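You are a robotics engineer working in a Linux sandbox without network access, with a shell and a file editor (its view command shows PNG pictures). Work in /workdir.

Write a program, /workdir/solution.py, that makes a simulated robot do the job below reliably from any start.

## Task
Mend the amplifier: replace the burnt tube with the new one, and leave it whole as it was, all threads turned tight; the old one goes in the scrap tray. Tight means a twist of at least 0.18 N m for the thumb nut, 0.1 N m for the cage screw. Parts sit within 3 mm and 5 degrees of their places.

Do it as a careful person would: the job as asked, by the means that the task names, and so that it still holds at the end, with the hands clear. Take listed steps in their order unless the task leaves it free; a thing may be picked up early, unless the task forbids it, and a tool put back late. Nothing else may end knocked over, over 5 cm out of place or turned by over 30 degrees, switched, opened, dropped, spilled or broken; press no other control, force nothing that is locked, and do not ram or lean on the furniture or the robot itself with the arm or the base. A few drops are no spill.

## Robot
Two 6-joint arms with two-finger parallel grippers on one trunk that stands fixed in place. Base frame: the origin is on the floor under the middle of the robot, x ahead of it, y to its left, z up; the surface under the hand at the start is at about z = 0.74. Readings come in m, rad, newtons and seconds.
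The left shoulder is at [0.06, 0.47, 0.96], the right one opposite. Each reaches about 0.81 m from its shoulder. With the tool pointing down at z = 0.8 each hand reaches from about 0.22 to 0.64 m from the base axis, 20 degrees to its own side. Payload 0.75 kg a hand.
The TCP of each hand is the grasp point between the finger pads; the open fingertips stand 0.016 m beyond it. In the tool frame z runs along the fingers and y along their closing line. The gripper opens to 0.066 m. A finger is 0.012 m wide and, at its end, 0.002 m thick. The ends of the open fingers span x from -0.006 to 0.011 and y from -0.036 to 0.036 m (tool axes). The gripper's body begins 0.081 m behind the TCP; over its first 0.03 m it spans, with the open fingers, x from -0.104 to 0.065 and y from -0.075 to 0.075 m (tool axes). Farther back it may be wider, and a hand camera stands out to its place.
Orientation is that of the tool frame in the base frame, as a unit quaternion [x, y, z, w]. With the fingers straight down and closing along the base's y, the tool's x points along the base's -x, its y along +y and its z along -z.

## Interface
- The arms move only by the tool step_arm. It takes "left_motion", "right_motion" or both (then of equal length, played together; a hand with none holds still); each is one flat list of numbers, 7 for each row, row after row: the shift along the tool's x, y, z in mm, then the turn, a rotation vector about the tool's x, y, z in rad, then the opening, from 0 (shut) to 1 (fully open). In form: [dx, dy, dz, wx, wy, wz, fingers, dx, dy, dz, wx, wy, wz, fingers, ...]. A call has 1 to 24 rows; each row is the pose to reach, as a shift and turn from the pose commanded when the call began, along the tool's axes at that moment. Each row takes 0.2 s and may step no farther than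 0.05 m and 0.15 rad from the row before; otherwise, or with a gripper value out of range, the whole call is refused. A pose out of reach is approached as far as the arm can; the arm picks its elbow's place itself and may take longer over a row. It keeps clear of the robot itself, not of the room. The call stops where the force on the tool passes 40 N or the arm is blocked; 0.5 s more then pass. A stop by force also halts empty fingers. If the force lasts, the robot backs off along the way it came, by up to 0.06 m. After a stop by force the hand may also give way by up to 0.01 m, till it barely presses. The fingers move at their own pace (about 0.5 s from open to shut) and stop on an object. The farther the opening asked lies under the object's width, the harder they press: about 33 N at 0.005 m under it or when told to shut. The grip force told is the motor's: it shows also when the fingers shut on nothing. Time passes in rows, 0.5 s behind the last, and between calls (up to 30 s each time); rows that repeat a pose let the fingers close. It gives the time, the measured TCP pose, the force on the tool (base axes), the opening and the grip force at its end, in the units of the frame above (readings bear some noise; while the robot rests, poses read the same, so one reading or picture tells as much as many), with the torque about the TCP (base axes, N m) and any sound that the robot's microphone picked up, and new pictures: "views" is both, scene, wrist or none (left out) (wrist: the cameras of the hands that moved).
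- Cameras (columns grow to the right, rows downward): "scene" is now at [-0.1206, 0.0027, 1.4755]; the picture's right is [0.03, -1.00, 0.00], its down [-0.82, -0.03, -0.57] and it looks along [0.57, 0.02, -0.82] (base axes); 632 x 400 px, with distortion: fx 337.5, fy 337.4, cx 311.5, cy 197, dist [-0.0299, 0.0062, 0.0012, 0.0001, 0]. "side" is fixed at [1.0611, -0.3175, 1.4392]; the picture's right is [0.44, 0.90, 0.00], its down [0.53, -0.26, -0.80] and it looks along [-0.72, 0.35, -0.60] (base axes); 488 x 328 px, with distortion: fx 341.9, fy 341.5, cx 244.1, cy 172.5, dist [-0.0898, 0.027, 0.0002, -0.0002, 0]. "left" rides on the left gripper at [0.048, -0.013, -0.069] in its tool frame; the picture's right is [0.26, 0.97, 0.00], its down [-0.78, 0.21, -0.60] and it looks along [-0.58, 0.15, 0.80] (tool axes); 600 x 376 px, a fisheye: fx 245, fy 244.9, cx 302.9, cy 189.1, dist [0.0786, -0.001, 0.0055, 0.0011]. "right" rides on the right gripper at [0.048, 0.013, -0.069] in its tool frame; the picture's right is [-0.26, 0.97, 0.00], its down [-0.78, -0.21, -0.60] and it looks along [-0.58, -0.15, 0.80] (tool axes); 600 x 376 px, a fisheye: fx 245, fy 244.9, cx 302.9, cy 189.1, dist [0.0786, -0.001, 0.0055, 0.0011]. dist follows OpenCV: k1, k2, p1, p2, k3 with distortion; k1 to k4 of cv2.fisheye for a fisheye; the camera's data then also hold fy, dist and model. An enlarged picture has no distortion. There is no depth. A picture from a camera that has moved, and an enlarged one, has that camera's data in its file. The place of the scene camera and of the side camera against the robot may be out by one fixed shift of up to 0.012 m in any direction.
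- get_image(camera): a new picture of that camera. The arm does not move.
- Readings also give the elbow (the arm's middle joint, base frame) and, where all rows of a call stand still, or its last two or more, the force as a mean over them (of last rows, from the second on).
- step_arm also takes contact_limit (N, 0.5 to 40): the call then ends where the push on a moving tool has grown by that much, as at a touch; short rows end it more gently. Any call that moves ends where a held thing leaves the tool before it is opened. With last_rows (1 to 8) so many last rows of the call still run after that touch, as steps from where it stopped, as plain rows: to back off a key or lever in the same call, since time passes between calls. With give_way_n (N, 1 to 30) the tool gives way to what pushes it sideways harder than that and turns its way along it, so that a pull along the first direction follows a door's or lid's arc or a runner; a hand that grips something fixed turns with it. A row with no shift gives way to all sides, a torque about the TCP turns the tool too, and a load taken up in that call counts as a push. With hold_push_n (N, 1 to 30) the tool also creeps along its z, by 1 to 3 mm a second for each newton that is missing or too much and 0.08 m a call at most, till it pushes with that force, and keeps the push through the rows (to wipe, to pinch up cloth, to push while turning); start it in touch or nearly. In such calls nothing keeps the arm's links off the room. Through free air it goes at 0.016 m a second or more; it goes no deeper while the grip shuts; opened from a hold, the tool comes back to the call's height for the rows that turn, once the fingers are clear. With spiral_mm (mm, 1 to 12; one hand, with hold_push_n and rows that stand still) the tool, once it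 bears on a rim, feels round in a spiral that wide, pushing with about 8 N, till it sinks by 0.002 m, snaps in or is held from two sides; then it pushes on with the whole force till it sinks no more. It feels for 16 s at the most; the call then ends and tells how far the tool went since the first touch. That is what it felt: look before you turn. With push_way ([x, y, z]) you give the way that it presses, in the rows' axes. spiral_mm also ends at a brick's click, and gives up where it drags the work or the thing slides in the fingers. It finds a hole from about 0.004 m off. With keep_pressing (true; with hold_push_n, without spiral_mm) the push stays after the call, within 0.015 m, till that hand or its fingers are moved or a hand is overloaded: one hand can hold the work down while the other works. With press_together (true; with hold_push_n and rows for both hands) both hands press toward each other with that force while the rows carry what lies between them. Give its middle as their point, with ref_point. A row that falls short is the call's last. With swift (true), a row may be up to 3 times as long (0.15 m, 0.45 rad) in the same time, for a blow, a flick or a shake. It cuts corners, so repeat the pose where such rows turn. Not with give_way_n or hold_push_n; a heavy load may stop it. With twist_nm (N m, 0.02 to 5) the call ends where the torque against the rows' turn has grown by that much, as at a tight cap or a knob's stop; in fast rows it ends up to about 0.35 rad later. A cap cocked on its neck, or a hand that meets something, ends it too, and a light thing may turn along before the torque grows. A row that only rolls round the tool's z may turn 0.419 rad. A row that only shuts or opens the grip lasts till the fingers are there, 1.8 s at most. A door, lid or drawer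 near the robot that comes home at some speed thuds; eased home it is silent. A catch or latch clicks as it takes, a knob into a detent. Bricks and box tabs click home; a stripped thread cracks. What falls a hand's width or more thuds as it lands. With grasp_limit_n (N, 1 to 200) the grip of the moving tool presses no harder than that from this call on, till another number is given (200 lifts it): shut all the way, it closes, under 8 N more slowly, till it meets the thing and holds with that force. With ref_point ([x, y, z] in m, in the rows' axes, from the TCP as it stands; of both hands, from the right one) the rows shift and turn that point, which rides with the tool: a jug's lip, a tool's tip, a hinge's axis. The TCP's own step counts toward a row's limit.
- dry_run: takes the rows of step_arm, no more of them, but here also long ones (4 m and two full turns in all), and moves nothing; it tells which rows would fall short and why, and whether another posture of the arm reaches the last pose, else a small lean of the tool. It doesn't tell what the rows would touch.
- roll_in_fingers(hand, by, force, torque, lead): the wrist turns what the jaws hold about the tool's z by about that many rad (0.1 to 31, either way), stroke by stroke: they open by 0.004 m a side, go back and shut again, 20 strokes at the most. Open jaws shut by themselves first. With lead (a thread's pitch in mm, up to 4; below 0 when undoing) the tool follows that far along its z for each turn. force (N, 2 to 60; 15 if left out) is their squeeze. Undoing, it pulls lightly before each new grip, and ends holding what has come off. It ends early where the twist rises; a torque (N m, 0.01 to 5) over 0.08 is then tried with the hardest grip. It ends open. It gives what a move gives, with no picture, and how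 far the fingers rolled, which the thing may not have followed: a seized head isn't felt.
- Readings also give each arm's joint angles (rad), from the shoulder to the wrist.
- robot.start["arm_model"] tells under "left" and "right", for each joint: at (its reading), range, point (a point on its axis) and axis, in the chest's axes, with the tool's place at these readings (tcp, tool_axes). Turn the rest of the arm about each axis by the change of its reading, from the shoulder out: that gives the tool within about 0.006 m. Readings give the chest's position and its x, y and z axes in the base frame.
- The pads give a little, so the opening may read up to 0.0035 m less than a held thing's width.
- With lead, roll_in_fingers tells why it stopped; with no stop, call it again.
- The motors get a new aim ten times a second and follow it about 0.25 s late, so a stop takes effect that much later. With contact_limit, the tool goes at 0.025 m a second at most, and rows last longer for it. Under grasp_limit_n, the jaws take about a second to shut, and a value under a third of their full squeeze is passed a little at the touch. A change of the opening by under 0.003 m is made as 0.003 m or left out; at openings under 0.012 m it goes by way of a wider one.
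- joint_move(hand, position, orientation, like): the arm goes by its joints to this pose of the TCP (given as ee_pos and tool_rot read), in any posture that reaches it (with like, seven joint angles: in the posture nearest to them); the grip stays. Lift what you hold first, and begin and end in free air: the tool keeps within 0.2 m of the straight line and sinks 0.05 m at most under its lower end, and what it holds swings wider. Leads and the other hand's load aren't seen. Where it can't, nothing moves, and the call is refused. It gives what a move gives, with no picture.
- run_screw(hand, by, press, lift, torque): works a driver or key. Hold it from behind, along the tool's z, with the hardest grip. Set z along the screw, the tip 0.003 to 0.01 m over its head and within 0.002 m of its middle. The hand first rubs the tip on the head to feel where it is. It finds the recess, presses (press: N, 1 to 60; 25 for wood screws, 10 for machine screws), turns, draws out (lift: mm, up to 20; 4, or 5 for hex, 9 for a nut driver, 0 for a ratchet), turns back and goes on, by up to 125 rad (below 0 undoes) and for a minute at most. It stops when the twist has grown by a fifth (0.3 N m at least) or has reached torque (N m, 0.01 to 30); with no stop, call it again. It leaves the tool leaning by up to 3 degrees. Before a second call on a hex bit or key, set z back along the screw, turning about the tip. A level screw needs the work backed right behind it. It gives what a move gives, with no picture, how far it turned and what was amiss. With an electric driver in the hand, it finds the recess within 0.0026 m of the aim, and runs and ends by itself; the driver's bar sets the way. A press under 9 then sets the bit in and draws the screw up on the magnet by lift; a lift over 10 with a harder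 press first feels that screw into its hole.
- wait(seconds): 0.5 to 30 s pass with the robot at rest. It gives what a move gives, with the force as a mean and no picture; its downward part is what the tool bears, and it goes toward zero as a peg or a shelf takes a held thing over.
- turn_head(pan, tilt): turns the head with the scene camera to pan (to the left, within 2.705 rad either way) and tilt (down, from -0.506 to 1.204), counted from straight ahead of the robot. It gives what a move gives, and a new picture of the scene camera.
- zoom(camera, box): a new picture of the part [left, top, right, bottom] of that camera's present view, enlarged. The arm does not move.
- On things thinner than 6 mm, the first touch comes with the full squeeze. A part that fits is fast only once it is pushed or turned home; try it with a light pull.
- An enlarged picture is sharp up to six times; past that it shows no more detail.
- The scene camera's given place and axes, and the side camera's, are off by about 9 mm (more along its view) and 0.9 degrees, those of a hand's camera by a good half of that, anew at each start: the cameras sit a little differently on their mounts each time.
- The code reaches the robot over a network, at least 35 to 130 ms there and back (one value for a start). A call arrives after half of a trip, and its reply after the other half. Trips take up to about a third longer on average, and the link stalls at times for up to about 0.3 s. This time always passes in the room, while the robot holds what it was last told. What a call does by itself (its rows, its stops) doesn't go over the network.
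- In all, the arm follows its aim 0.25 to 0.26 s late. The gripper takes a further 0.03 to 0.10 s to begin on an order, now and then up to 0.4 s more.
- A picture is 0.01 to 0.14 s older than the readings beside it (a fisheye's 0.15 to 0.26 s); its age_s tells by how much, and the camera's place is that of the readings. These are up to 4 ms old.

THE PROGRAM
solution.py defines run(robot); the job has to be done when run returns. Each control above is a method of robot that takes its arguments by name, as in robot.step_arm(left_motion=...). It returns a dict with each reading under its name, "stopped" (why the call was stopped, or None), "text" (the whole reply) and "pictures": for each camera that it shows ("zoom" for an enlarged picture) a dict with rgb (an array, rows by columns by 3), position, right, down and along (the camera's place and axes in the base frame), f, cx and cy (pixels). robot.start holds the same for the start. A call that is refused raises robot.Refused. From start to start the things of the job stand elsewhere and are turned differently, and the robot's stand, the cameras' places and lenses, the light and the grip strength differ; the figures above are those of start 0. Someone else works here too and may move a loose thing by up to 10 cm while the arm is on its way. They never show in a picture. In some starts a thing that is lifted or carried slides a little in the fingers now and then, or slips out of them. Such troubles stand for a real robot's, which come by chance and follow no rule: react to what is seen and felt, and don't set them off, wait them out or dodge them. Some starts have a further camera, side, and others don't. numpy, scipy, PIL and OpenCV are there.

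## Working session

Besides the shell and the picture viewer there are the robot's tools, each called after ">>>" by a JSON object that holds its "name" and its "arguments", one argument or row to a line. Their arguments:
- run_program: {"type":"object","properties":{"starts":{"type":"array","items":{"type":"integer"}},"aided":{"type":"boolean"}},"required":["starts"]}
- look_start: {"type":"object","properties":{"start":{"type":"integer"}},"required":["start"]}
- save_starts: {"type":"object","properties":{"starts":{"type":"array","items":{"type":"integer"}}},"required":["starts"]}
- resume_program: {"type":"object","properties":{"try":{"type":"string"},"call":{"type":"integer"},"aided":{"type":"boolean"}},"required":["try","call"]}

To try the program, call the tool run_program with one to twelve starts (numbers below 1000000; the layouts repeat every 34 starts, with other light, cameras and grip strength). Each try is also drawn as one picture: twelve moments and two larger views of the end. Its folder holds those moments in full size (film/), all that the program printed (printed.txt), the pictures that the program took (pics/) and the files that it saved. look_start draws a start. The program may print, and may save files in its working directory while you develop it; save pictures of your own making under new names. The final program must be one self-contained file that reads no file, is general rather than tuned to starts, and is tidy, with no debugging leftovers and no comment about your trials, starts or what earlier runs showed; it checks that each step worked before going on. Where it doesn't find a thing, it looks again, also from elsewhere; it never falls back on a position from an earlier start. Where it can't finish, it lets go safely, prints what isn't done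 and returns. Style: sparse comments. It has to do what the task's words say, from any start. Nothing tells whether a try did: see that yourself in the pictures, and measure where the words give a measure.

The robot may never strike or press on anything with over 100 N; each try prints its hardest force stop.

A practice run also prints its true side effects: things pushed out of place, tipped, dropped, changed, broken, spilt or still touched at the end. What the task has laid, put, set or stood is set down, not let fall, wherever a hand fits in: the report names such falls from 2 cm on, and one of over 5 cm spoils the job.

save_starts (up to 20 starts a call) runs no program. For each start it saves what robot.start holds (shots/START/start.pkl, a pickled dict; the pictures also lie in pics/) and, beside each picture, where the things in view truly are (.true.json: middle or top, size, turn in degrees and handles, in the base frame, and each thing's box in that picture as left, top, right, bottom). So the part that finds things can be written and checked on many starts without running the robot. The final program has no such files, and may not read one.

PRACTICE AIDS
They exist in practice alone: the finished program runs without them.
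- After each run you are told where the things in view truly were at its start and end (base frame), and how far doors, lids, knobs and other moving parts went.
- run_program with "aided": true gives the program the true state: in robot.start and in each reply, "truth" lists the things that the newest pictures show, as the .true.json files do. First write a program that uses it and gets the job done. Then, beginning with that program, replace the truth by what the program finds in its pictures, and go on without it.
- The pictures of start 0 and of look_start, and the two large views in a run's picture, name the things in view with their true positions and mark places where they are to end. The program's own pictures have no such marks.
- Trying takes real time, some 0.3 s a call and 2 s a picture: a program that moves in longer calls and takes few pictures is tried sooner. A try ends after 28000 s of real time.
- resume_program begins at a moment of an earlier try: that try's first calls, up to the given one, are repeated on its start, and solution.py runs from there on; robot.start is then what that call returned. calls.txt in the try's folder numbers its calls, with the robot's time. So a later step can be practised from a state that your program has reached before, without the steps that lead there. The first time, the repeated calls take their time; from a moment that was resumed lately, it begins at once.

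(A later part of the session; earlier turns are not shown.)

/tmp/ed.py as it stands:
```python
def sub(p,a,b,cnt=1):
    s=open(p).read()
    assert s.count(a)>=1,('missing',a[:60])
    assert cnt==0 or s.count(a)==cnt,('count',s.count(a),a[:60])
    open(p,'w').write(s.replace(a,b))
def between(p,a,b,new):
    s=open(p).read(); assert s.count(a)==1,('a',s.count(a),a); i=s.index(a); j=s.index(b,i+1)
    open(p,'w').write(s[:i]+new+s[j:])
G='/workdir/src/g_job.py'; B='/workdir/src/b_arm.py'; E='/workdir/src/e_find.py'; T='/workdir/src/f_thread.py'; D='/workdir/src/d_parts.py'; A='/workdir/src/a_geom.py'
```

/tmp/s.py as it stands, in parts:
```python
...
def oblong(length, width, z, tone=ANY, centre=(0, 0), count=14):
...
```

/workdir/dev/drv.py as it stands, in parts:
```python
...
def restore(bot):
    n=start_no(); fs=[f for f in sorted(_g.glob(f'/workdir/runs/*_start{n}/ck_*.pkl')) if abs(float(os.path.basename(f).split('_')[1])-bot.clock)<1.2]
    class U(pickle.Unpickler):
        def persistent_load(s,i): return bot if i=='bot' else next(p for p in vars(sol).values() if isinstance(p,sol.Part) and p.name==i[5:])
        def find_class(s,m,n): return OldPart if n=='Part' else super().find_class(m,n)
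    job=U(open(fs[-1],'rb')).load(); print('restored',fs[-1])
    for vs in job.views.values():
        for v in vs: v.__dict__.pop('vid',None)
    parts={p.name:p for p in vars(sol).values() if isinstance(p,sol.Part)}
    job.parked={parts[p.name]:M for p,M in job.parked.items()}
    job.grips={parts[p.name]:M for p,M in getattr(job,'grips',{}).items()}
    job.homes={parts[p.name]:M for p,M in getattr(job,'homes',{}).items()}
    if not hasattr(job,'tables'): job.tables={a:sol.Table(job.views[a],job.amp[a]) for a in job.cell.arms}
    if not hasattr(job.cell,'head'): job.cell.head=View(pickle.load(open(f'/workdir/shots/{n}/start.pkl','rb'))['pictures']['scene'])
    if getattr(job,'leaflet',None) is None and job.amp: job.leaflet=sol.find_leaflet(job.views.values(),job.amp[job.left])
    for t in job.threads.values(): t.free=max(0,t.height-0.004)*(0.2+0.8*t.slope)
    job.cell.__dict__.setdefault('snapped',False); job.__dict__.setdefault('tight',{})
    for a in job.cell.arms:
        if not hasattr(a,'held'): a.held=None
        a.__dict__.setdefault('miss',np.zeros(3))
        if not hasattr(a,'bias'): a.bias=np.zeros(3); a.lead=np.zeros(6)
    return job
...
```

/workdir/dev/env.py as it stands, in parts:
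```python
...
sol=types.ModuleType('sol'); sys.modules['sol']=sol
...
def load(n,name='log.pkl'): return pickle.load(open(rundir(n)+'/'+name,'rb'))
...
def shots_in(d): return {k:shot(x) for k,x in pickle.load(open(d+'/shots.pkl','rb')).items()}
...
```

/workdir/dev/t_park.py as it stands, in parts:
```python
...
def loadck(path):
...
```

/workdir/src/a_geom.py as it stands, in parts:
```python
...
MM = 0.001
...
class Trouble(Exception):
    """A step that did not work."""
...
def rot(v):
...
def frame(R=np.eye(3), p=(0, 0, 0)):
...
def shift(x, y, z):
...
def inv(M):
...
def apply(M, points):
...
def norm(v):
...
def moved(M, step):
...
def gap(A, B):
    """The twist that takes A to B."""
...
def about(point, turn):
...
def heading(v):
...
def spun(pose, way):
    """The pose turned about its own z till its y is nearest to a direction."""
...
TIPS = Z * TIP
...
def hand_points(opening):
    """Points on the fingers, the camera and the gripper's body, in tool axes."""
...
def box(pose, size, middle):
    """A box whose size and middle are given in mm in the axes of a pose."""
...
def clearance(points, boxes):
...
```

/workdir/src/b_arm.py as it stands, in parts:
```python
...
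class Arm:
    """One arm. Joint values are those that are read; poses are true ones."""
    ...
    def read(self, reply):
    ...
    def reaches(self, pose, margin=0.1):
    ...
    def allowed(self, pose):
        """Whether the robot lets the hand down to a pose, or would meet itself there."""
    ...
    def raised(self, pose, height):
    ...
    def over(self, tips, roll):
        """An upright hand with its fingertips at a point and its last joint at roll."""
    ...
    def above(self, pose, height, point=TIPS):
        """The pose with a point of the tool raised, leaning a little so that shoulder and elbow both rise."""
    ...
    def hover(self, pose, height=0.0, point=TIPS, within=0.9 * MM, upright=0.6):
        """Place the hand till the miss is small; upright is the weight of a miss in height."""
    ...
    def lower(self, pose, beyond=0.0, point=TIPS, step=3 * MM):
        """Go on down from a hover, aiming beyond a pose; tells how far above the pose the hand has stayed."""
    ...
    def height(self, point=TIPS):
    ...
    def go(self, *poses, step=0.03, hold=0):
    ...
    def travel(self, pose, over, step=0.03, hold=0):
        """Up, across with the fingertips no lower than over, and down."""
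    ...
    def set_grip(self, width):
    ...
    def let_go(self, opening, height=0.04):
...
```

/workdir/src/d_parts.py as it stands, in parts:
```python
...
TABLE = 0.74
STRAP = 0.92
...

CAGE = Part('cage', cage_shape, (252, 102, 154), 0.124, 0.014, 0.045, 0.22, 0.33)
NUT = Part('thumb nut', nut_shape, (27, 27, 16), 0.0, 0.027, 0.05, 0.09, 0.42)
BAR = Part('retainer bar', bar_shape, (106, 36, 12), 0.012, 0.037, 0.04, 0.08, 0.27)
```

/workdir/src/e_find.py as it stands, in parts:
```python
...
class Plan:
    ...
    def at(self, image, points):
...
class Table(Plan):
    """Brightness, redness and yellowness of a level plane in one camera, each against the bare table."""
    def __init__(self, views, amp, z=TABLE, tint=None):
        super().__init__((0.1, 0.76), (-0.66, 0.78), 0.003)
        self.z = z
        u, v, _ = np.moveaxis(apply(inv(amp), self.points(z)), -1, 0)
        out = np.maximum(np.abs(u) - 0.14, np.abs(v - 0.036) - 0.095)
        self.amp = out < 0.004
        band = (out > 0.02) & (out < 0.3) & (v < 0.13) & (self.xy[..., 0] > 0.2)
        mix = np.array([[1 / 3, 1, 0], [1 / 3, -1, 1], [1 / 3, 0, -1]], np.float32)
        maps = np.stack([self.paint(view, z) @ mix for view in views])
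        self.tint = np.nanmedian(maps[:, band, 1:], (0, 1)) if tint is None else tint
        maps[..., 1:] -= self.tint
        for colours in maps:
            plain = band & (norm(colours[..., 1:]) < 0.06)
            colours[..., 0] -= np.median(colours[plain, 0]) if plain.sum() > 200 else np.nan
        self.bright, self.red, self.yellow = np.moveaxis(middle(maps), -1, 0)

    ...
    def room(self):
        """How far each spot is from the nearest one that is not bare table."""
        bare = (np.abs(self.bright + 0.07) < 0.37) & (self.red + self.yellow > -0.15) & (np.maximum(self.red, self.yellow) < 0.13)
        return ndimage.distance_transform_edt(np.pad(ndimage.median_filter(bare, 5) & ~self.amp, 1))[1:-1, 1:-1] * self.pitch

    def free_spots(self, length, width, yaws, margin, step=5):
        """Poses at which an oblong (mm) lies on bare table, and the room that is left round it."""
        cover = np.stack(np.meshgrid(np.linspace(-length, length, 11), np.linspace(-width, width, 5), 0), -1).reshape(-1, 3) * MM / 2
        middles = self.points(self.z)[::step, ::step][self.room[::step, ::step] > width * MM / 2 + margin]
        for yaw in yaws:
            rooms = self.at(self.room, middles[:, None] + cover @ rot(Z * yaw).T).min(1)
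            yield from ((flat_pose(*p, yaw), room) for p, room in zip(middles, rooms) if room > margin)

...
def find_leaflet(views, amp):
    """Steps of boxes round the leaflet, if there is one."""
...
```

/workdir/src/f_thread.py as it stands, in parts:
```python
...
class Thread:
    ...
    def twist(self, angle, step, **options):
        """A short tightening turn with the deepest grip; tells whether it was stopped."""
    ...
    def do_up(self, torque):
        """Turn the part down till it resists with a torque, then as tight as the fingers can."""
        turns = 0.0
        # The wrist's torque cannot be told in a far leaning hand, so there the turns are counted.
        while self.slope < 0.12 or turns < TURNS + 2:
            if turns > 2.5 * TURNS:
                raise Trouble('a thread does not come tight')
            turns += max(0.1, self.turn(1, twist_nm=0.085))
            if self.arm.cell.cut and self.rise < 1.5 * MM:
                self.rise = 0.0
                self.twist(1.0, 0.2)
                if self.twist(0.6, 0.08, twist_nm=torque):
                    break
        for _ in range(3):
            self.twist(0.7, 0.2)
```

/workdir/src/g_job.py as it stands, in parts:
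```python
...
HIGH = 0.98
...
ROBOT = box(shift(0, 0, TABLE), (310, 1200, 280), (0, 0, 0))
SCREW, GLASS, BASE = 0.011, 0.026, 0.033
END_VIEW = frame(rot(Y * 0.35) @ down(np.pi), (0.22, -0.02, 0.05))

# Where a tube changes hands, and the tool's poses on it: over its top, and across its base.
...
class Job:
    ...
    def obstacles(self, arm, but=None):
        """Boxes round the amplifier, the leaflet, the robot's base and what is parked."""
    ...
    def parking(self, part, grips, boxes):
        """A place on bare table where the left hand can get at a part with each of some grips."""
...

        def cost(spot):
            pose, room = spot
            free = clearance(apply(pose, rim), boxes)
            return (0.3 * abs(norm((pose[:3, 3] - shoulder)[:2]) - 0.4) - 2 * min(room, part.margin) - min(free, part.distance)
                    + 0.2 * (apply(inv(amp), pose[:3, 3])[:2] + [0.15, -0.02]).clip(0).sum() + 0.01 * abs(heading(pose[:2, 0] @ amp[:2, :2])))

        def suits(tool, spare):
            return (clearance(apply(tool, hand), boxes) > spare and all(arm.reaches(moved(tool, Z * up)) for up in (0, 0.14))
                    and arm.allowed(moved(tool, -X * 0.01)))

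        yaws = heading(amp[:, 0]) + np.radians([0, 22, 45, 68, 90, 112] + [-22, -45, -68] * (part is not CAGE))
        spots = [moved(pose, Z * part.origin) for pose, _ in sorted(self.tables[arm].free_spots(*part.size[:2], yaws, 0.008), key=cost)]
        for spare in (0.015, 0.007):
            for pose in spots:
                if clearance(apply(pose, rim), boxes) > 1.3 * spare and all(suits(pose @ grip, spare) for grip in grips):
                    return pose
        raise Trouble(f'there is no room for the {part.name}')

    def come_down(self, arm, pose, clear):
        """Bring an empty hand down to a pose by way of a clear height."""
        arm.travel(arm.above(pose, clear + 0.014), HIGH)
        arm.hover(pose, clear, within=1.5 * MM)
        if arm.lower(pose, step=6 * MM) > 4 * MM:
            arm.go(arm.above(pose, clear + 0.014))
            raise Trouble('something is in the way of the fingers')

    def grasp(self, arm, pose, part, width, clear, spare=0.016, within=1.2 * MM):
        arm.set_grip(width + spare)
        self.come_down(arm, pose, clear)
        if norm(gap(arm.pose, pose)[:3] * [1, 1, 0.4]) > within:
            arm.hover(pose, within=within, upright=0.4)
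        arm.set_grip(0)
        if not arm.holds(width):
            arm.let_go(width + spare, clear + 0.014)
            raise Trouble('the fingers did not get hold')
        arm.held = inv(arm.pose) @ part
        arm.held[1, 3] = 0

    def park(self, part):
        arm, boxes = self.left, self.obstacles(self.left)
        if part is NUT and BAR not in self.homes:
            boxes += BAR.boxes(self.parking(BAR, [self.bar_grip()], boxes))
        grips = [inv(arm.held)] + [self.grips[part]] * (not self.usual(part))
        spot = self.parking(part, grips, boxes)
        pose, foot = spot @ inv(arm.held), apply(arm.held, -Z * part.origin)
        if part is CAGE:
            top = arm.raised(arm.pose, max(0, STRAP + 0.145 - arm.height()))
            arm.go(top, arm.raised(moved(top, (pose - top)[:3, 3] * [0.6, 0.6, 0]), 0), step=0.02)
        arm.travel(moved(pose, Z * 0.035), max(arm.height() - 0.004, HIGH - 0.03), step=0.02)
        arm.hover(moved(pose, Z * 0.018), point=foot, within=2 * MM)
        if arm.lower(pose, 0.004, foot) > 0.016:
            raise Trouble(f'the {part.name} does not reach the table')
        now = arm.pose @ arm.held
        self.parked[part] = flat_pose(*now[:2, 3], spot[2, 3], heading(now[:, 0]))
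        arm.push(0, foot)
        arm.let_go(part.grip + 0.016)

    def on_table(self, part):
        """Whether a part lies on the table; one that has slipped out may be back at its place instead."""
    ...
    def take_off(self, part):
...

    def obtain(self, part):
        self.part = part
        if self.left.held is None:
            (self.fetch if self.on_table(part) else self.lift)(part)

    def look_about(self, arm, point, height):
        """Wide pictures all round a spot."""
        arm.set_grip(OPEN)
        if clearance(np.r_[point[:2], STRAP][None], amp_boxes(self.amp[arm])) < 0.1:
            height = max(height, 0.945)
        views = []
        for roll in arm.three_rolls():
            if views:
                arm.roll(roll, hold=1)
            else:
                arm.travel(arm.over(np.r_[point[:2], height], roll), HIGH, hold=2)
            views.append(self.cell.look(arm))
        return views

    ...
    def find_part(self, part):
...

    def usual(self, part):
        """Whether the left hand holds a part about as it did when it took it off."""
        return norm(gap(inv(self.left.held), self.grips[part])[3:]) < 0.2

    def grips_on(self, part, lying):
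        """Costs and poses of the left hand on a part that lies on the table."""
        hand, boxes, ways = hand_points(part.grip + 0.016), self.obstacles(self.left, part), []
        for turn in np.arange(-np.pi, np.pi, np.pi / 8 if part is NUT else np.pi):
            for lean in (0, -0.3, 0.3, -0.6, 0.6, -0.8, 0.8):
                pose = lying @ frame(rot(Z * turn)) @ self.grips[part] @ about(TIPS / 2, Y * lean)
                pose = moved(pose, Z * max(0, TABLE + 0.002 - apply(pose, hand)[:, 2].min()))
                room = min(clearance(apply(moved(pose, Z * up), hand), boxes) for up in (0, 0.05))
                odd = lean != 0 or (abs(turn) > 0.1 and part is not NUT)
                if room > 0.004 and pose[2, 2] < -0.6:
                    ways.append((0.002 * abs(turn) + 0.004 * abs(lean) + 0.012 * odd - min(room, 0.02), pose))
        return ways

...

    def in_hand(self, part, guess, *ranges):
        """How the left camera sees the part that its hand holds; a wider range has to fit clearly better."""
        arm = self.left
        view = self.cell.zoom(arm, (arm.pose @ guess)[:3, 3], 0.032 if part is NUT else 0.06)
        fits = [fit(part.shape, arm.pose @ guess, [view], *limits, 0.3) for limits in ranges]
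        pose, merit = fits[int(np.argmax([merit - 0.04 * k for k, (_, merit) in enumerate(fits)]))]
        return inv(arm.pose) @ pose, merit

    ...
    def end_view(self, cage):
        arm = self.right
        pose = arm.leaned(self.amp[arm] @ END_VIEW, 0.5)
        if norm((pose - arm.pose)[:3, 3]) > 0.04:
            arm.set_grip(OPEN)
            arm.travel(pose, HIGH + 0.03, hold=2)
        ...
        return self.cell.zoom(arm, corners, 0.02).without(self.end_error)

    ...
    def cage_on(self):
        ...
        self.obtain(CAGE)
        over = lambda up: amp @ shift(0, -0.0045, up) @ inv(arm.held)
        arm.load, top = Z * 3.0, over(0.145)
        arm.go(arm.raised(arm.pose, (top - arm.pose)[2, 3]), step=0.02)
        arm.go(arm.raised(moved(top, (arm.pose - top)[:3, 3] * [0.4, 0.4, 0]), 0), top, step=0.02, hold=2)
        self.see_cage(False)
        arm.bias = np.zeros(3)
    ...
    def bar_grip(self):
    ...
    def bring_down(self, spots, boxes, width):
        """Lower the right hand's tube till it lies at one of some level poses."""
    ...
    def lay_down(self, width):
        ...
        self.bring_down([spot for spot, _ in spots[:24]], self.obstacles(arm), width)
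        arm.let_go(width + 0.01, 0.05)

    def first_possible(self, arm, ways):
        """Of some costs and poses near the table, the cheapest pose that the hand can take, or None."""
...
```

```bash
cd /workdir; cat dev/t_park.py | head -30; cat dev/t_park2.py; grep -n "def box\|def clearance\|def hand_points" -A12 src/a_geom.py | head -70; sed -n 1,25p src/a_geom.py
```

```text
exec(open('/workdir/dev/drv.py').read())
class FakeBot:
    pass
def loadck(path):
    class U(pickle.Unpickler):
        def persistent_load(s,i): return FakeBot() if i=='bot' else next(p for p in vars(sol).values() if isinstance(p,sol.Part) and p.name==i[5:])
    return U(open(path,'rb')).load()
if __name__=='__main__':
    ims=[]
    for d in sys.argv[1:]:
        job=loadck(_g.glob(f'runs/{d}/ck_*nutoff.pkl')[0]); t=job.tables[job.left]
        im=np.dstack([np.nan_to_num(t.bright,nan=-2)*100+150]*3).clip(0,255).astype(np.uint8); im[t.room==0,2]=200; im=cv2.resize(im,None,fx=2,fy=2,interpolation=cv2.INTER_NEAREST)
        px=lambda p: tuple(int(v) for v in ((p[:2]-t.origin)/t.pitch*2)[::-1])
        for part,M in job.parked.items(): cv2.polylines(im,[np.array([px(p) for p in apply(M,np.array([(1,1,0),(1,-1,0),(-1,-1,0),(-1,1,0)])*part.size*MM/2)])],True,(0,255,0),2)
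        cv2.circle(im,px(job.left.chain.points[1]),6,(255,0,0),-1)
        ims.append(im[::-1,::-1])
    cv2.imwrite('v/a.png',np.vstack(ims))
__name__='x'
exec(open('/workdir/dev/t_park.py').read())
sol.Arm.allowed=lambda s,p: True; sol.fit=_fit; sol.note=lambda *a: None
ims=[]
for d in sys.argv[1:]:
    job=loadck(_g.glob(f'runs/{d}/ck_*baroff.pkl')[0]); arm=job.left; t=job.tables[arm]
    job.leaflet=sol.find_leaflet(job.views.values(),job.amp[arm]); old=job.parked; job.parked={}
    im=np.dstack([np.nan_to_num(t.bright,nan=-2)*100+150]*3).clip(0,255).astype(np.uint8); im[t.room==0,2]=200; im=cv2.resize(im,None,fx=2,fy=2,interpolation=cv2.INTER_NEAREST)
    px=lambda p: tuple(int(v) for v in ((p[:2]-t.origin)/t.pitch*2)[::-1])
    rect=lambda M,h,c: cv2.polylines(im,[np.array([px(p) for p in apply(M,np.array([(1,1,0),(1,-1,0),(-1,-1,0),(-1,1,0)])*h)])],True,c,1)
    try:
        for part in (CAGE,NUT,BAR):
            t0=time.time(); spot=job.spot_for(part,[job.grips[part]]) if hasattr(job,'spot_for') else None
            if spot is None:
                boxes=job.obstacles(arm)
                if part is NUT: boxes+=BAR.boxes(job.parking(BAR,[job.bar_grip()],boxes))
                spot=job.parking(part,[job.grips[part]],boxes)
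            room=clearance(apply(spot@job.grips[part],hand_points(part.grip+0.012)),job.obstacles(arm))
            job.parked[part]=spot; print(d,part.name,(spot[:2,3]*1000).round(),round(np.degrees(heading(spot[:,0]))),'room',round(room*1000),f'{time.time()-t0:.1f}s')
            rect((spot@job.grips[part]@shift(-0.0195,0,-0.081)),np.array([0.0845,0.075,0]),(255,0,0))
    except Trouble as e: print(d,e)
    for M,h in job.obstacles(arm): rect(M,h,(0,160,0))
    ims.append(im[::-1,::-1][:,:620])
while len(ims)%2: ims.append(ims[0]*0)
cv2.imwrite('v/a.png',np.vstack([np.hstack(ims[i:i+2]) for i in range(0,len(ims),2)]))
149:def hand_points(opening):
150-    """Points on the fingers, the camera and the gripper's body, in tool axes."""
151-    points = []
152-    for z in np.r_[np.arange(TIP, -0.03, -0.005), np.arange(-0.036, -0.081, -0.011)]:
153-        back, front, inner, outer = finger_section(z, opening)
154-        points += [(x, s * y, z) for x in np.linspace(back, front, 5) for y in (inner, (inner + outer) / 2, outer) for s in (1, -1)]
155-    points += [(x, y, z) for x in np.linspace(-0.104, 0.065, 14) for y in np.linspace(-0.075, 0.075, 13) for z in (-0.081, -0.111)]
156-    points += [(0.048 + 0.8 * d, y, -0.069 + 0.6 * d) for d in (-0.02, 0, 0.02) for y in np.linspace(-0.033, 0.033, 7)]
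157-    return np.array(points)
158-
159-
160:def box(pose, size, middle):
161-    """A box whose size and middle are given in mm in the axes of a pose."""
162-    return pose @ shift(*np.multiply(middle, MM)), np.multiply(size, MM / 2)
163-
164-
165:def clearance(points, boxes):
166-    nearest = 1.0
167-    for pose, half in boxes:
168-        out = np.abs(apply(inv(pose), points)) - half
169-        nearest = min(nearest, (norm(out.clip(0)) + out.max(1).clip(None, 0)).min())
170-    return nearest
171-
172-
173-# ---------------------------------------------------------------- pictures
174-
175-class View:
176-    """A picture with its lens; the owner turns the told camera pose into the true one."""
177-
"""Swap the burnt tube of a caged amplifier with two light arms and their cameras."""
import re
from dataclasses import dataclass
from functools import cached_property, partial

import cv2
import numpy as np
from scipy import ndimage
from scipy.optimize import least_squares
from scipy.spatial.transform import Rotation

MM = 0.001
X, Y, Z = np.eye(3)
DOWN = np.diag([-1.0, 1.0, -1.0])


class Trouble(Exception):
    """A step that did not work."""


class Lost(Trouble):
    """A held thing is no longer in the fingers; the cell keeps where that happened."""

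    def __init__(self, arm):
        super().__init__(f'something has slipped out of the {arm.side} hand')
```

```bash
cd /workdir; cat > /tmp/e1.py <<'EOF'
exec(open('/tmp/ed.py').read())
# E
sub(T,"""        turns = 0.0
        # The wrist's""","""        turns, stops = 0.0, 0
        # The wrist's""")
sub(T,"""                self.rise = 0.0
                self.twist(1.0, 0.2)
                if self.twist(0.6, 0.08, twist_nm=torque):
""","""                self.rise, stops = 0.0, stops + 1
                self.twist(1.0, 0.2)
                if self.twist(0.6, 0.08, twist_nm=torque) or stops > 5:
""")
# B
sub(E,"""        self.amp = out < 0.004
""","""        self.amp, self.out = out < 0.004, out
""")
between(E,"""        bare = (np.abs(self.bright + 0.07)""","""    def free_spots""",
"""        bare = (np.abs(self.bright + 0.07) < 0.37) & (self.red + self.yellow > -0.15) & (np.maximum(self.red, self.yellow) < 0.13)
        smooth = ~(ndimage.gaussian_gradient_magnitude(self.bright, 1.2) > 0.035)
        patches = ndimage.label(ndimage.median_filter(bare, 5) & smooth & ~self.amp & (self.out < 0.32))[0]
        top = np.isin(patches, patches[(self.out < 0.1) & (patches > 0)])
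        return ndimage.distance_transform_edt(np.pad(top, 1))[1:-1, 1:-1] * self.pitch

""")
between(G,"""        def suits(tool, spare):""","""    def come_down""",
"""        def suits(tool, spare):
            return (clearance(apply(tool, hand), boxes) > spare and all(arm.reaches(moved(tool, Z * up)) for up in (0, 0.14))
                    and arm.allowed(moved(tool, -X * 0.01)))

        yaws = heading(amp[:, 0]) + np.radians([0, 22, 45, 68, 90, 112] + [-22, -45, -68] * (part is not CAGE))
        spots = [(cost(*spot), moved(spot[0], Z * part.origin)) for spot in self.tables[arm].free_spots(*part.size[:2], yaws, 0.008)]
        ways = [(price + extra, pose, spare) for price, pose in spots for spare, extra in ((0.015, 0), (0.007, 0.04))]
        for _, pose, spare in sorted(ways, key=lambda way: way[0]):
            if clearance(apply(pose, rim), boxes) > 1.3 * spare and all(suits(pose @ grip, spare) for grip in grips):
                return pose
        raise Trouble(f'there is no room for the {part.name}')

""")
sub(G,"""        def cost(spot):
            pose, room = spot
""","""        def cost(pose, room):
""")
sub(D,"0.124, 0.014, 0.045, 0.22","0.124, 0.014, 0.038, 0.22")
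# A + C
between(G,"""    def park(self, part):""","""        arm.travel(moved(pose, Z * 0.035)""",
"""    def elbow_room(self):
        \"\"\"Tall boxes round the small parked parts, which the cage has to leave to the hand.\"\"\"
        return [box(pose, (part.size[0] + 74, part.size[1] + 74, 280), (0, 0, 0)) for part, pose in self.parked.items() if part is not CAGE]

    def carry_height(self, start, end):
        \"\"\"How far over its seat the cage travels between two poses: clear of the posts, and of the leaflet if that is near.\"\"\"
        way = np.linspace(start[:3, 3], end[:3, 3], 8) * [1, 1, 0] + Z * STRAP
        return 0.145 + 0.09 * (clearance(way, self.leaflet) < 0.15)

    def park(self, part):
        arm, boxes = self.left, self.obstacles(self.left)
        if part is CAGE:
            boxes += self.elbow_room()
        elif part is NUT and BAR not in self.homes:
            boxes += BAR.boxes(self.parking(BAR, [self.bar_grip()], boxes))
        spot = self.parking(part, [inv(arm.held), self.grips[part]], boxes)
        pose, foot = spot @ inv(arm.held), apply(arm.held, -Z * part.origin)
        if part is CAGE:
            top = arm.raised(arm.pose, max(0, STRAP + self.carry_height(arm.pose, pose) - arm.height()))
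            arm.go(top, arm.raised(moved(top, (pose - top)[:3, 3] * [0.6, 0.6, 0]), 0), step=0.02)
""")
between(G,"""    def obtain(self, part):""","""    def look_about""",
"""    def obtain(self, part):
        if self.part is CAGE and part is not CAGE:
            self.take_off(CAGE)
        self.part = part
        if self.left.held is None:
            (self.fetch if self.on_table(part) else self.lift)(part)

""")
between(G,"""    def usual(self, part):""","""    def in_hand""",
"""    def grip_on(self, part, lying, usual):
        \"\"\"A pose of the left hand on a part on the table, or None: the grip that took it off, or else any that has room.\"\"\"
        hand, boxes, ways = hand_points(part.grip + SPARE[usual]), self.obstacles(self.left, part), []
        turns = np.arange(-8, 8) * np.pi / 8 if part is NUT else (0,) if usual else (0, np.pi)
        changes = [(0, 0, 0)] if usual else list(product((0, -0.3, 0.3, -0.6, 0.6, -0.8, 0.8), (0, -1, 1), (0, -0.03, 0.03) if part is BAR else (0,)))
        for turn, (lean, aside, along) in product(turns, changes):
            grip = self.grips[part] @ about(TIPS / 2, Y * lean) @ shift(0, 0.01 * aside, 0) @ about(TIPS, X * 0.1 * aside)
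            pose = lying @ frame(rot(Z * turn), X * along) @ grip
            pose = moved(pose, Z * max(0, TABLE + 0.0015 - apply(pose, hand)[:, 2].min()))
            room = min(clearance(apply(moved(pose, Z * up), hand), boxes) for up in (0, 0.05))
            if room > (0.006 if usual else 0.003) and pose[2, 2] < -0.6:
                ways.append((0.002 * abs(turn) + 0.004 * (abs(lean) + abs(aside)) + 0.1 * abs(along) - min(room, 0.02), pose))
        return self.first_possible(self.left, ways)

    def move_cage(self):
        \"\"\"Set the parked cage down farther from the small parts.\"\"\"
        self.parking(CAGE, [self.grips[CAGE]], self.obstacles(self.left, CAGE) + self.elbow_room())
        wanted, self.part = self.part, CAGE
        self.fetch(CAGE)
        self.park(CAGE)
        self.part = wanted

    def fetch(self, part):
        \"\"\"Take a parked part up again; if that needs another grip than the usual one, it is first moved.\"\"\"
        for _ in range(4):
            found = self.find_part(part)
            for usual in (True, False):
                pose = self.grip_on(part, found, usual)
                if pose is not None:
                    lying = spun(found, pose[:3, 1]) if part is NUT else found
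                    self.grasp(self.left, pose, lying, part.grip, 0.026 if part is CAGE else 0.018, SPARE[usual])
                    del self.parked[part]
                    if usual:
                        return
                    self.park(part)
                    break
            else:
                if part is not CAGE and clearance(found[None, :3, 3], CAGE.boxes(self.parked[CAGE])) < 0.085:
                    self.move_cage()
        raise Trouble(f'the {part.name} cannot be taken up')

""")
sub(G,"""SCREW, GLASS, BASE = 0.011, 0.026, 0.033
""","""SCREW, GLASS, BASE = 0.011, 0.026, 0.033
SPARE = {True: 0.016, False: 0.028}  # how much wider than a part the fingers open, for its usual grip and for others
""")
sub(A,"from functools import cached_property, partial\n","from functools import cached_property, partial\nfrom itertools import product\n")
sub(G,"""        arm.load, top = Z * 3.0, over(0.145)
        arm.go(arm.raised(arm.pose, (top - arm.pose)[2, 3]), step=0.02)
        arm.go(arm.raised(moved(top, (arm.pose - top)[:3, 3] * [0.4, 0.4, 0]), 0), top, step=0.02, hold=2)
""","""        arm.load, top = Z * 3.0, arm.raised(over(0.145), self.carry_height(arm.pose, amp) - 0.145)
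        arm.go(arm.raised(arm.pose, (top - arm.pose)[2, 3]), step=0.02)
        arm.go(arm.raised(moved(top, (arm.pose - top)[:3, 3] * [0.4, 0.4, 0]), 0), top, over(0.145), step=0.02, hold=2)
""")
between(G,"""        arm = self.right
        spots = sorted(self.tables[arm].free_spots(90""","""        arm.let_go(width + 0.01, 0.05)""",
"""        arm, boxes = self.right, self.obstacles(self.right)
        spots = sorted(self.tables[arm].free_spots(90, 60, np.arange(8) * np.pi / 4, 0.02),
                       key=lambda spot: 0.3 * norm(spot[0][:2, 3] - (0.36, -0.34)) - min(spot[1], 0.05))
        self.bring_down([spot for spot, _ in spots if clearance(spot[None, :3, 3], boxes) > 0.07][:24], boxes, width)
""")
EOF
python /tmp/e1.py && grep -n "come_down\|usual\|grips_on\|rake" src/*.py; ls runs/081_start418/*.pkl | head -20; python dev/t_park2.py 081_start418 081_start405 081_start416 081_start358
```

```text
src/g_job.py:11:SPARE = {True: 0.016, False: 0.028}  # how much wider than a part the fingers open, for its usual grip and for others
src/g_job.py:168:    def come_down(self, arm, pose, clear):
src/g_job.py:178:        self.come_down(arm, pose, clear)
src/g_job.py:293:    def grip_on(self, part, lying, usual):
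src/g_job.py:295:        hand, boxes, ways = hand_points(part.grip + SPARE[usual]), self.obstacles(self.left, part), []
src/g_job.py:296:        turns = np.arange(-8, 8) * np.pi / 8 if part is NUT else (0,) if usual else (0, np.pi)
src/g_job.py:297:        changes = [(0, 0, 0)] if usual else list(product((0, -0.3, 0.3, -0.6, 0.6, -0.8, 0.8), (0, -1, 1), (0, -0.03, 0.03) if part is BAR else (0,)))
src/g_job.py:303:            if room > (0.006 if usual else 0.003) and pose[2, 2] < -0.6:
src/g_job.py:316:        """Take a parked part up again; if that needs another grip than the usual one, it is first moved."""
src/g_job.py:319:            for usual in (True, False):
src/g_job.py:320:                pose = self.grip_on(part, found, usual)
src/g_job.py:323:                    self.grasp(self.left, pose, lying, part.grip, 0.026 if part is CAGE else 0.018, SPARE[usual])
src/g_job.py:325:                    if usual:
runs/081_start418/ck_204.0_u0.pkl
runs/081_start418/ck_322.6_u1.pkl
runs/081_start418/ck_361.4_cageoff.pkl
runs/081_start418/ck_491.0_nutoff.pkl
runs/081_start418/ck_544.2_baroff.pkl
runs/081_start418/ck_557.5_which.pkl
runs/081_start418/ck_621.5_scrap.pkl
runs/081_start418/ck_718.9_new.pkl
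runs/081_start418/ck_77.8_cal.pkl
runs/081_start418/ck_771.9_baron.pkl
runs/081_start418/ck_93.8_amp.pkl
runs/081_start418/fits.pkl
runs/081_start418/shots.pkl
081_start418 cage [400. 330.] 0 room 134 0.2s
081_start418 thumb nut [400. 675.] -90 room 171 2.9s
081_start418 retainer bar [340. 180.] 0 room 20 1.1s
081_start405 cage [340. 600.] 45 room 58 0.0s
081_start405 thumb nut [280. -60.] 45 room 26 6.7s
081_start405 retainer bar [265.  15.] -23 room 21 0.7s
081_start416 cage [445. 480.] 0 room 184 0.2s
081_start416 thumb nut [370. 345.] -90 room 17 3.2s
081_start416 retainer bar [250. 120.] -90 room 19 1.3s
081_start358 cage [460. 330.] 0 room 181 0.3s
081_start358 thumb nut [475. 180.] 0 room 21 3.9s
081_start358 retainer bar [340. 180.] 0 room 21 1.4s
```

```bash
cd /workdir; cat > /tmp/e2.py <<'EOF'
exec(open('/tmp/ed.py').read())
between(G,"    def come_down(self","        if norm(gap(arm.pose, pose)[:3] * [1, 1, 0.4]) > within:",
"""    def grasp(self, arm, pose, part, width, clear, spare=0.016, within=1.2 * MM):
        \"\"\"Bring an empty hand down on a part by way of a clear height, and take hold.\"\"\"
        arm.set_grip(width + spare)
        arm.travel(arm.above(pose, clear + 0.014), HIGH)
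        arm.hover(pose, clear, within=1.5 * MM)
        if arm.lower(pose, step=6 * MM) > 4 * MM:
            arm.go(arm.above(pose, clear + 0.014))
            raise Trouble('something is in the way of the fingers')
""")
sub('/workdir/dev/t_park2.py',"arm=job.left; t=job.tables[arm]","arm=job.left; t=job.tables[arm]=sol.Table(job.views[arm],job.amp[arm])")
sub('/workdir/dev/drv.py',"    if not hasattr(job,'tables'): job.tables=","    if job.amp: job.tables=")
EOF
python /tmp/e2.py; rm -f v/a.png; python dev/t_park2.py 081_start418 081_start405 081_start416 081_start358
```

```text
081_start418 cage [400. 315.] 0 room 134 0.1s
081_start418 thumb nut [400. 180.] 0 room 9 3.0s
081_start418 retainer bar [280. 180.] 0 room 8 1.1s
081_start405 cage [325. 570.] 67 room 48 0.0s
081_start405 there is no room for the thumb nut
081_start416 cage [415. 465.] 0 room 172 0.1s
081_start416 thumb nut [265. 300.] -90 room 35 2.5s
081_start416 retainer bar [250. 120.] -90 room 19 0.8s
081_start358 cage [460. 330.] 0 room 181 0.2s
081_start358 thumb nut [475. 180.] 0 room 21 3.1s
081_start358 retainer bar [340. 180.] 0 room 21 1.0s
```

View /workdir/v/a.png

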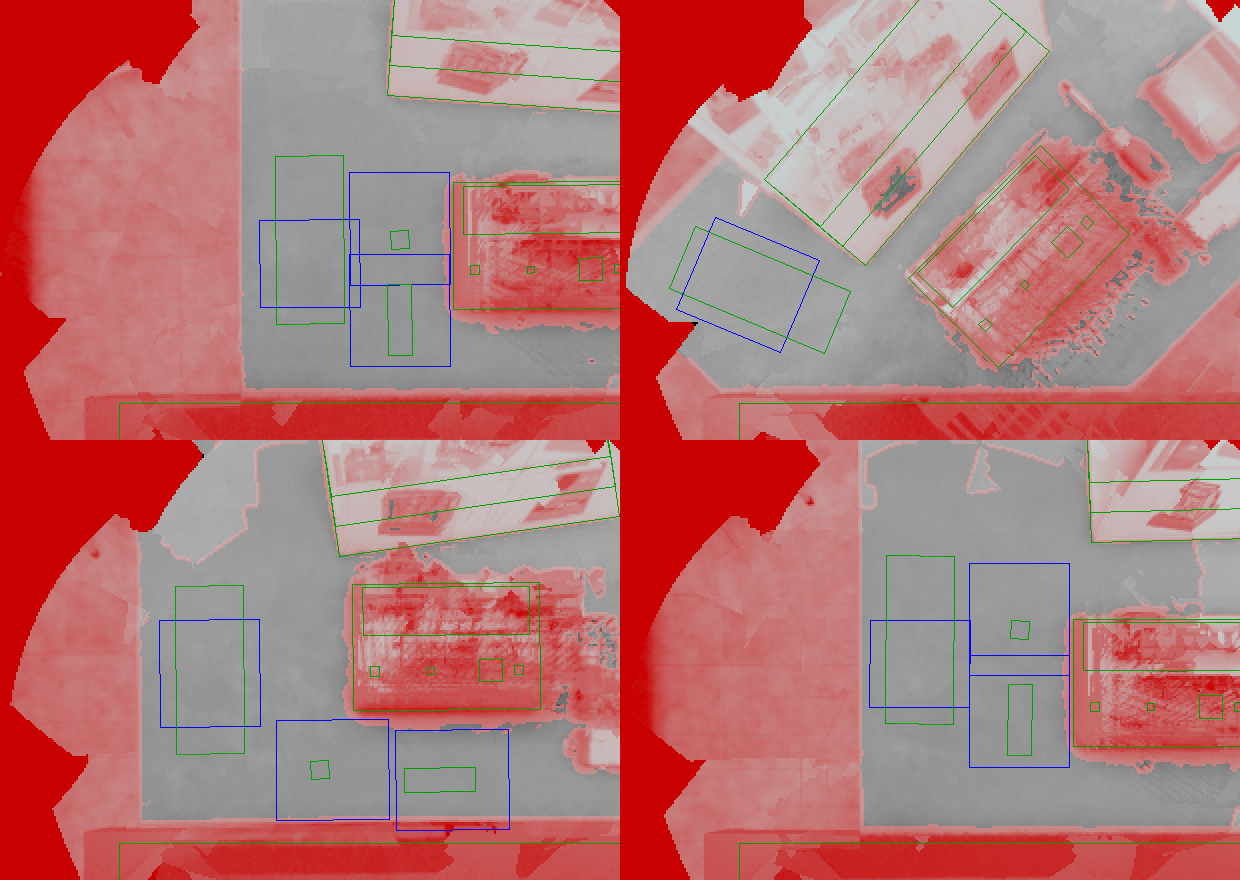

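```bash
cd /workdir; cat > /tmp/e3.py <<'EOF'
exec(open('/tmp/ed.py').read())
between(E,"    @cached_property\n    def room(self):","    def free_spots",
"""    @cached_property
    def room(self):
        \"\"\"How far each spot is from the nearest one that is not bare table.\"\"\"
        bare = (np.abs(self.bright + 0.07) < 0.37) & (self.red + self.yellow > -0.15) & (np.maximum(self.red, self.yellow) < 0.13)
        bare = ndimage.median_filter(bare, 5) & ~self.amp
        # The floor can have the table's colour, so the table's outline is that of the even patches round the amplifier.
        patches = ndimage.label(bare & ~(ndimage.gaussian_gradient_magnitude(self.bright, 1.2) > 0.035) & (self.out < 0.32))[0]
        top = np.isin(patches, patches[(self.out < 0.1) & (patches > 0)]).astype(np.uint8)
        top = cv2.fillConvexPoly(top, cv2.convexHull(cv2.findNonZero(top)), 1)
        return ndimage.distance_transform_edt(np.pad(bare & (top > 0), 1))[1:-1, 1:-1] * self.pitch

""")
EOF
python /tmp/e3.py; rm -f v/a.png; python dev/t_park2.py 081_start418 081_start405 081_start367 081_start373  081_start414 081_start421 081_start424 081_start427; python - <<'EOF'
import cv2
im=cv2.imread('/workdir/v/a.png'); cv2.imwrite('/workdir/v/a.png',cv2.resize(im,None,fx=0.7,fy=0.7,interpolation=cv2.INTER_AREA))
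EOF
```

```text
081_start418 cage [400. 315.] 0 room 134 0.2s
081_start418 thumb nut [400. 180.] 0 room 9 3.4s
081_start418 retainer bar [250. 165.] -90 room 19 1.2s
081_start405 cage [310. 525.] 67 room 44 0.0s
081_start405 thumb nut [370. 735.] -23 room 16 2.4s
081_start405 retainer bar [280.  15.] -45 room 26 0.5s
081_start367 cage [460. 420.] -1 room 183 0.2s
081_start367 thumb nut [250. 285.] -91 room 17 2.8s
081_start367 retainer bar [400. 270.] -1 room 19 1.1s
081_start373 cage [430. 480.] 1 room 183 0.2s
081_start373 thumb nut [430. 330.] 1 room 17 3.0s
081_start373 retainer bar [250. 120.] -89 room 19 1.1s
081_start414 cage [355. 330.] 1 room 95 0.1s
081_start414 thumb nut [310. 480.] 1 room 25 2.6s
081_start414 retainer bar [460. 480.] 1 room 22 0.7s
081_start421 cage [370. 420.] 0 room 147 0.1s
081_start421 thumb nut [250. 285.] -90 room 17 2.4s
081_start421 retainer bar [415. 285.] 0 room 9 1.0s
081_start424 cage [370. 330.] -1 room 101 0.1s
081_start424 thumb nut [235. 120.] -1 room 13 3.3s
081_start424 retainer bar [460. 480.] -1 room 26 0.9s
081_start427 cage [430. 345.] 0 room 149 0.3s
081_start427 thumb nut [295. 210.] -90 room 19 3.5s
081_start427 retainer bar [250.  75.] -90 room 20 1.3s
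```

View /workdir/v/a.png

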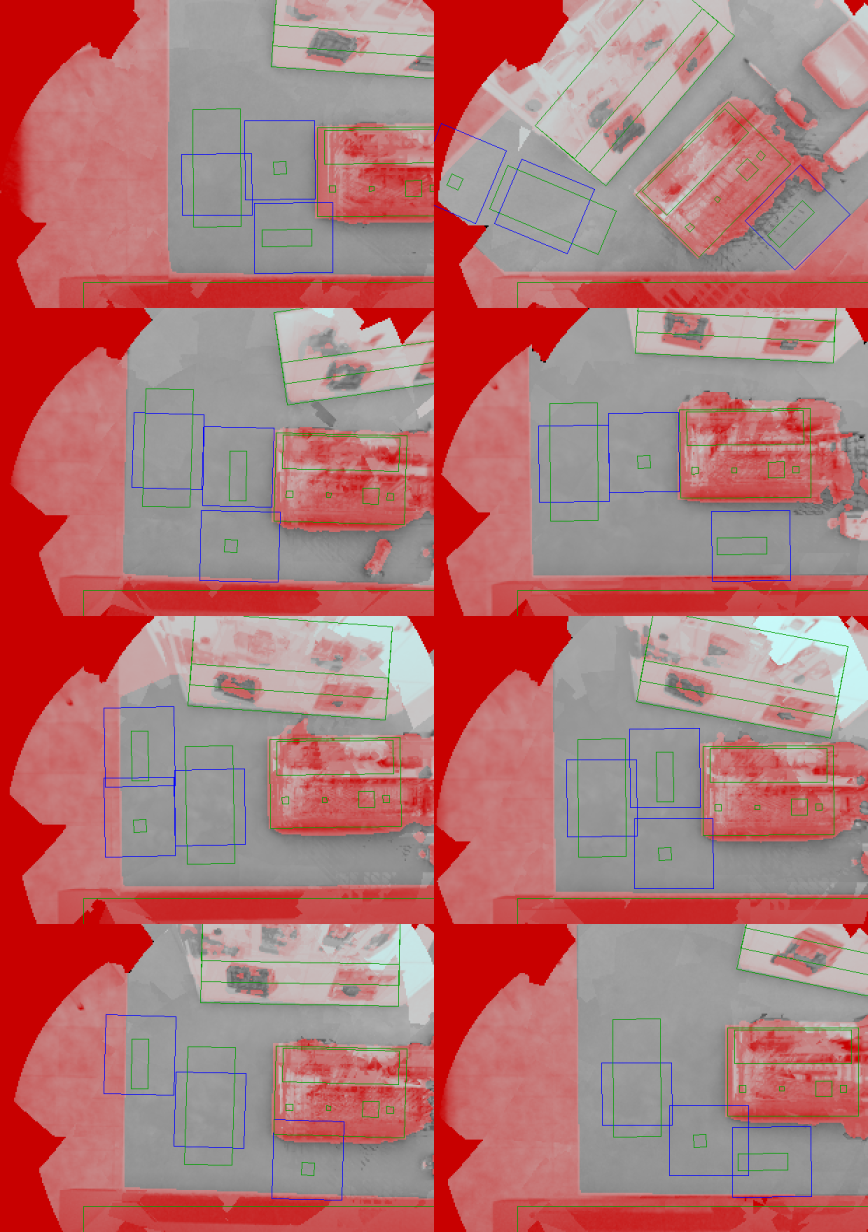

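```bash
cd /workdir; cat > /tmp/e4.py <<'EOF'
exec(open('/tmp/ed.py').read())
sub(G,"(0.007, 0.04))]","(0.009, 0.04))]")
sub(G,"if room > (0.006 if usual else 0.003) and","if room > 0.004 and")
EOF
python /tmp/e4.py
cat > dev/t_park3.py <<'EOF'
__name__='x'
exec(open('/workdir/dev/t_park.py').read())
sol.Arm.allowed=lambda s,p: True; sol.fit=_fit; sol.note=lambda *a: None
rng=np.random.default_rng(0); tot={}
for f in sorted(_g.glob('runs/0[78]*/ck_*baroff.pkl'))[int(sys.argv[1])::2]:
    try: job=loadck(f)
    except Exception as e: print(f,e); continue
    arm=job.left; t=job.tables[arm]=sol.Table(job.views[arm],job.amp[arm]); d=f.split('/')[1]
    if getattr(job,'leaflet',None) is None: job.leaflet=sol.find_leaflet(job.views.values(),job.amp[arm])
    job.parked={}; out=[]
    try:
        for part in (CAGE,NUT,BAR):
            boxes=job.obstacles(arm)
            if part is NUT: boxes+=BAR.boxes(job.parking(BAR,[job.bar_grip()],boxes))
            spot=job.parking(part,[job.grips[part]],boxes)
            room=clearance(apply(spot@job.grips[part],hand_points(part.grip+0.012)),job.obstacles(arm))
            job.parked[part]=spot; out.append(f'{(spot[:2,3]*1000).round()} r{room*1000:.0f}')
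    except Trouble as e: print(d,e); continue
    res=[]; home=job.parked[BAR]; cage=job.parked[CAGE]
    for k in range(40):
        a=rng.uniform(0,6.28); M=moved(home,rng.uniform(0.06,0.1)*np.array([np.cos(a),np.sin(a),0]))@frame(rot(Z*rng.uniform(-0.3,0.3)))
        rim=apply(M,oblong(106,36,0,count=8)[:,:3])
        if clearance(rim,job.obstacles(arm,BAR))<0.012 or t.at(t.room,rim).min()<0.003: continue
        job.parked[BAR]=M
        if job.grip_on(BAR,M,True) is not None: r='u'
        elif job.grip_on(BAR,M,False) is not None: r='o'
        elif clearance(M[None,:3,3],CAGE.boxes(cage))<0.085:
            try:
                job.parked[CAGE]=job.parking(CAGE,[job.grips[CAGE]],job.obstacles(arm,CAGE)+job.elbow_room())
                r='c' if any(job.grip_on(BAR,M,u) is not None for u in (True,False)) else 'X'
            except Trouble: r='R'
            job.parked[CAGE]=cage
        else: r='N'
        res.append(r); tot[r]=tot.get(r,0)+1
        if len(res)>7: break
    print(d,int(d.split('start')[1])%34,*out,''.join(res),flush=True)
print(tot)
EOF
(timeout 560 python dev/t_park3.py 0 > /tmp/p0.txt 2>&1 &); timeout 560 python dev/t_park3.py 1 > /tmp/p1.txt 2>&1; sleep 5; cat /tmp/p0.txt /tmp/p1.txt
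```

```text
080_start344 4 [355. 540.] r90 [250. 645.] r23 [265.   0.] r16 oo
080_start352 12 [400. 360.] r136 [310. 225.] r15 [250.  90.] r19 oouuNooo
080_start358 18 [460. 330.] r181 [475. 180.] r21 [340. 180.] r20 oouoooou
080_start364 24 [460. 435.] r168 [265. 300.] r18 [415. 285.] r22 oocoNooN
080_start405 31 [310. 540.] r49 [370. 735.] r12 [280.  15.] r26 ooouu
081_start358 18 [460. 330.] r181 [475. 180.] r21 [340. 180.] r21 uuuuouco
081_start373 33 [430. 480.] r183 [430. 330.] r17 [250. 120.] r19 uuuouuoo
081_start414 6 [355. 330.] r95 [310. 480.] r25 [460. 480.] r22 cooccuou
081_start418 10 [400. 315.] r134 [625. 345.] r24 [250. 165.] r19 NcuNNcoN
081_start424 16 [370. 330.] r101 [235. 120.] r13 [460. 480.] r26 occooooo
080_start351 11 [415. 330.] r138 [355. 180.] r25 [250. 120.] r19 uoNooooN
080_start355 15 [460. 480.] r185 [310. 315.] r41 [295. 150.] r44 uouuuouu
080_start360 20 [400. 420.] r171 [445. 285.] r9 [295. 270.] r17 ooouuoc
080_start367 27 [460. 420.] r183 [250. 285.] r18 [400. 270.] r20 oocoooco
081_start351 11 [415. 330.] r137 [355. 180.] r24 [250. 120.] r19 oNuoooou
081_start367 27 [460. 420.] r183 [250. 285.] r17 [400. 270.] r19 oocNocoo
081_start405 31 [310. 525.] r44 [370. 735.] r16 [280.  15.] r26 
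081_start416 8 [445. 480.] r183 [370. 345.] r17 [250. 120.] r19 uouuooNo
081_start421 13 [370. 420.] r147 [250. 285.] r17 [415. 285.] r9 NcNccRco
081_start425 17 [430. 345.] r158 [310. 210.] r19 [250.  75.] r18 uuouuNuo
{'u': 19, 'o': 34, 'N': 8, 'c': 9, 'R': 1}
```

```bash
cd /workdir; cat /tmp/p0.txt | tail -2; grep -n "head_shape\|TROUBLE\|seat\|turn_head" runs/081_start367/log.txt | head -24 | cut -c1-200; cat > /tmp/g.py <<'EOF'
__name__='x'
exec(open('/workdir/dev/t_park.py').read())
sol.fit=_fit; sol.note=lambda *a: None
F=pickle.load(open('runs/081_start367/fits.pkl','rb')); S=shots_in('runs/081_start367')
ids=[i for i,f in enumerate(F) if f['name']=='head_shape'][:6]
for i in ids: print(i,F[i]['views'],F[i]['merit'])
EOF
python /tmp/g.py
```

```text
081_start427 19 [430. 345.] r149 [295. 210.] r19 [250.  75.] r20 uuooNoNo
{'o': 40, 'u': 21, 'N': 9, 'c': 9}
72:49 83.5 r set_grip<end_view<note_seat n=1 tip=[ 424.  -178.4 1047.4] tilt=[-21.6  17.4] q6=-0.698 bend=0.67 w=65.9 sq=0 F=[-6.5 -3.  -0.2] 
74:51 86.7 zoom zoom<end_view<note_seat 
76:53 89.8 zoom zoom<front_view<note_seat 
77:# fit7 head_shape v=1 at [370.3 174.9 920. ] moved [ 0.3 -0.1  0. ] [0. 0. 0.] merit 0.83
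78:# fit8 head_shape v=1 at [368.8 -44.4 920. ] moved [-1.2 -3.4  0. ] [0. 0. 0.] merit 0.84
79:# seat (0.824403906861941, 0.8401225705941519) [ 3.9808 12.7283  8.9041 -2.0993  6.5906 18.4869]
80:54 89.8 zoom zoom<front_view<note_seat 
81:# fit10 head_shape v=1 at [309.6 161.  920. ] moved [-1.   0.1  0. ] [0. 0. 0.] merit 0.41
82:# fit11 head_shape v=1 at [354.8 -56.2 920. ] moved [ 1.4 -5.3  0. ] [0. 0. 0.] merit 0.73
83:55 91.5 turn_head turn_head<note_seat<find_amp 
84:# TROUBLE the head camera does not make out the cage Trouble ['find_amp:78', 'note_seat:420']
91:57 94.9 r set_grip<end_view<note_seat n=1 tip=[ 299.5 -380.8 1043.6] tilt=[-0.2 -0.2] q6=-0.145 bend=1.71 w=65.9 sq=0 F=[7.1 4.  0.4] 
93:59 98.1 zoom zoom<end_view<note_seat 
95:61 101.2 zoom zoom<front_view<note_seat 
96:# fit20 head_shape v=1 at [360.2 159.4 920. ] moved [2.2 0.5 0. ] [0. 0. 0.] merit 0.82
97:# fit21 head_shape v=1 at [354.4 -56.4 920. ] moved [2.4 0.6 0. ] [0. 0. 0.] merit 0.83
98:# seat (0.8186236669619879, 0.8307943426900439) [-0.855   0.1467  0.4285 -1.2632 -1.6311 -1.9276]
99:62 101.2 zoom zoom<front_view<note_seat 
100:# fit23 head_shape v=1 at [310.2 161.4 920. ] moved [-0.   1.5  0. ] [0. 0. 0.] merit 0.44
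101:# fit24 head_shape v=1 at [318.3 -54.6 920. ] moved [-1.6  1.3  0. ] [0. 0. 0.] merit 0.32
102:63 102.8 turn_head turn_head<note_seat<find_amp 
103:# TROUBLE the head camera does not make out the cage Trouble ['find_amp:78', 'note_seat:420']
110:65 106.3 r set_grip<end_view<note_seat n=1 tip=[ 299.5 -380.2 1043.3] tilt=[ 0.  -0.2] q6=-0.140 bend=1.72 w=65.9 sq=0 F=[9.3 5.4 2.9] 
112:67 109.5 zoom zoom<end_view<note_seat 
7 [16] 0.8310118044013153
8 [16] 0.8417813368181584
10 [17] 0.4145434440793427
11 [17] 0.7331870017351273
20 [19] 0.8188952313029176
21 [19] 0.8278182043324276
```

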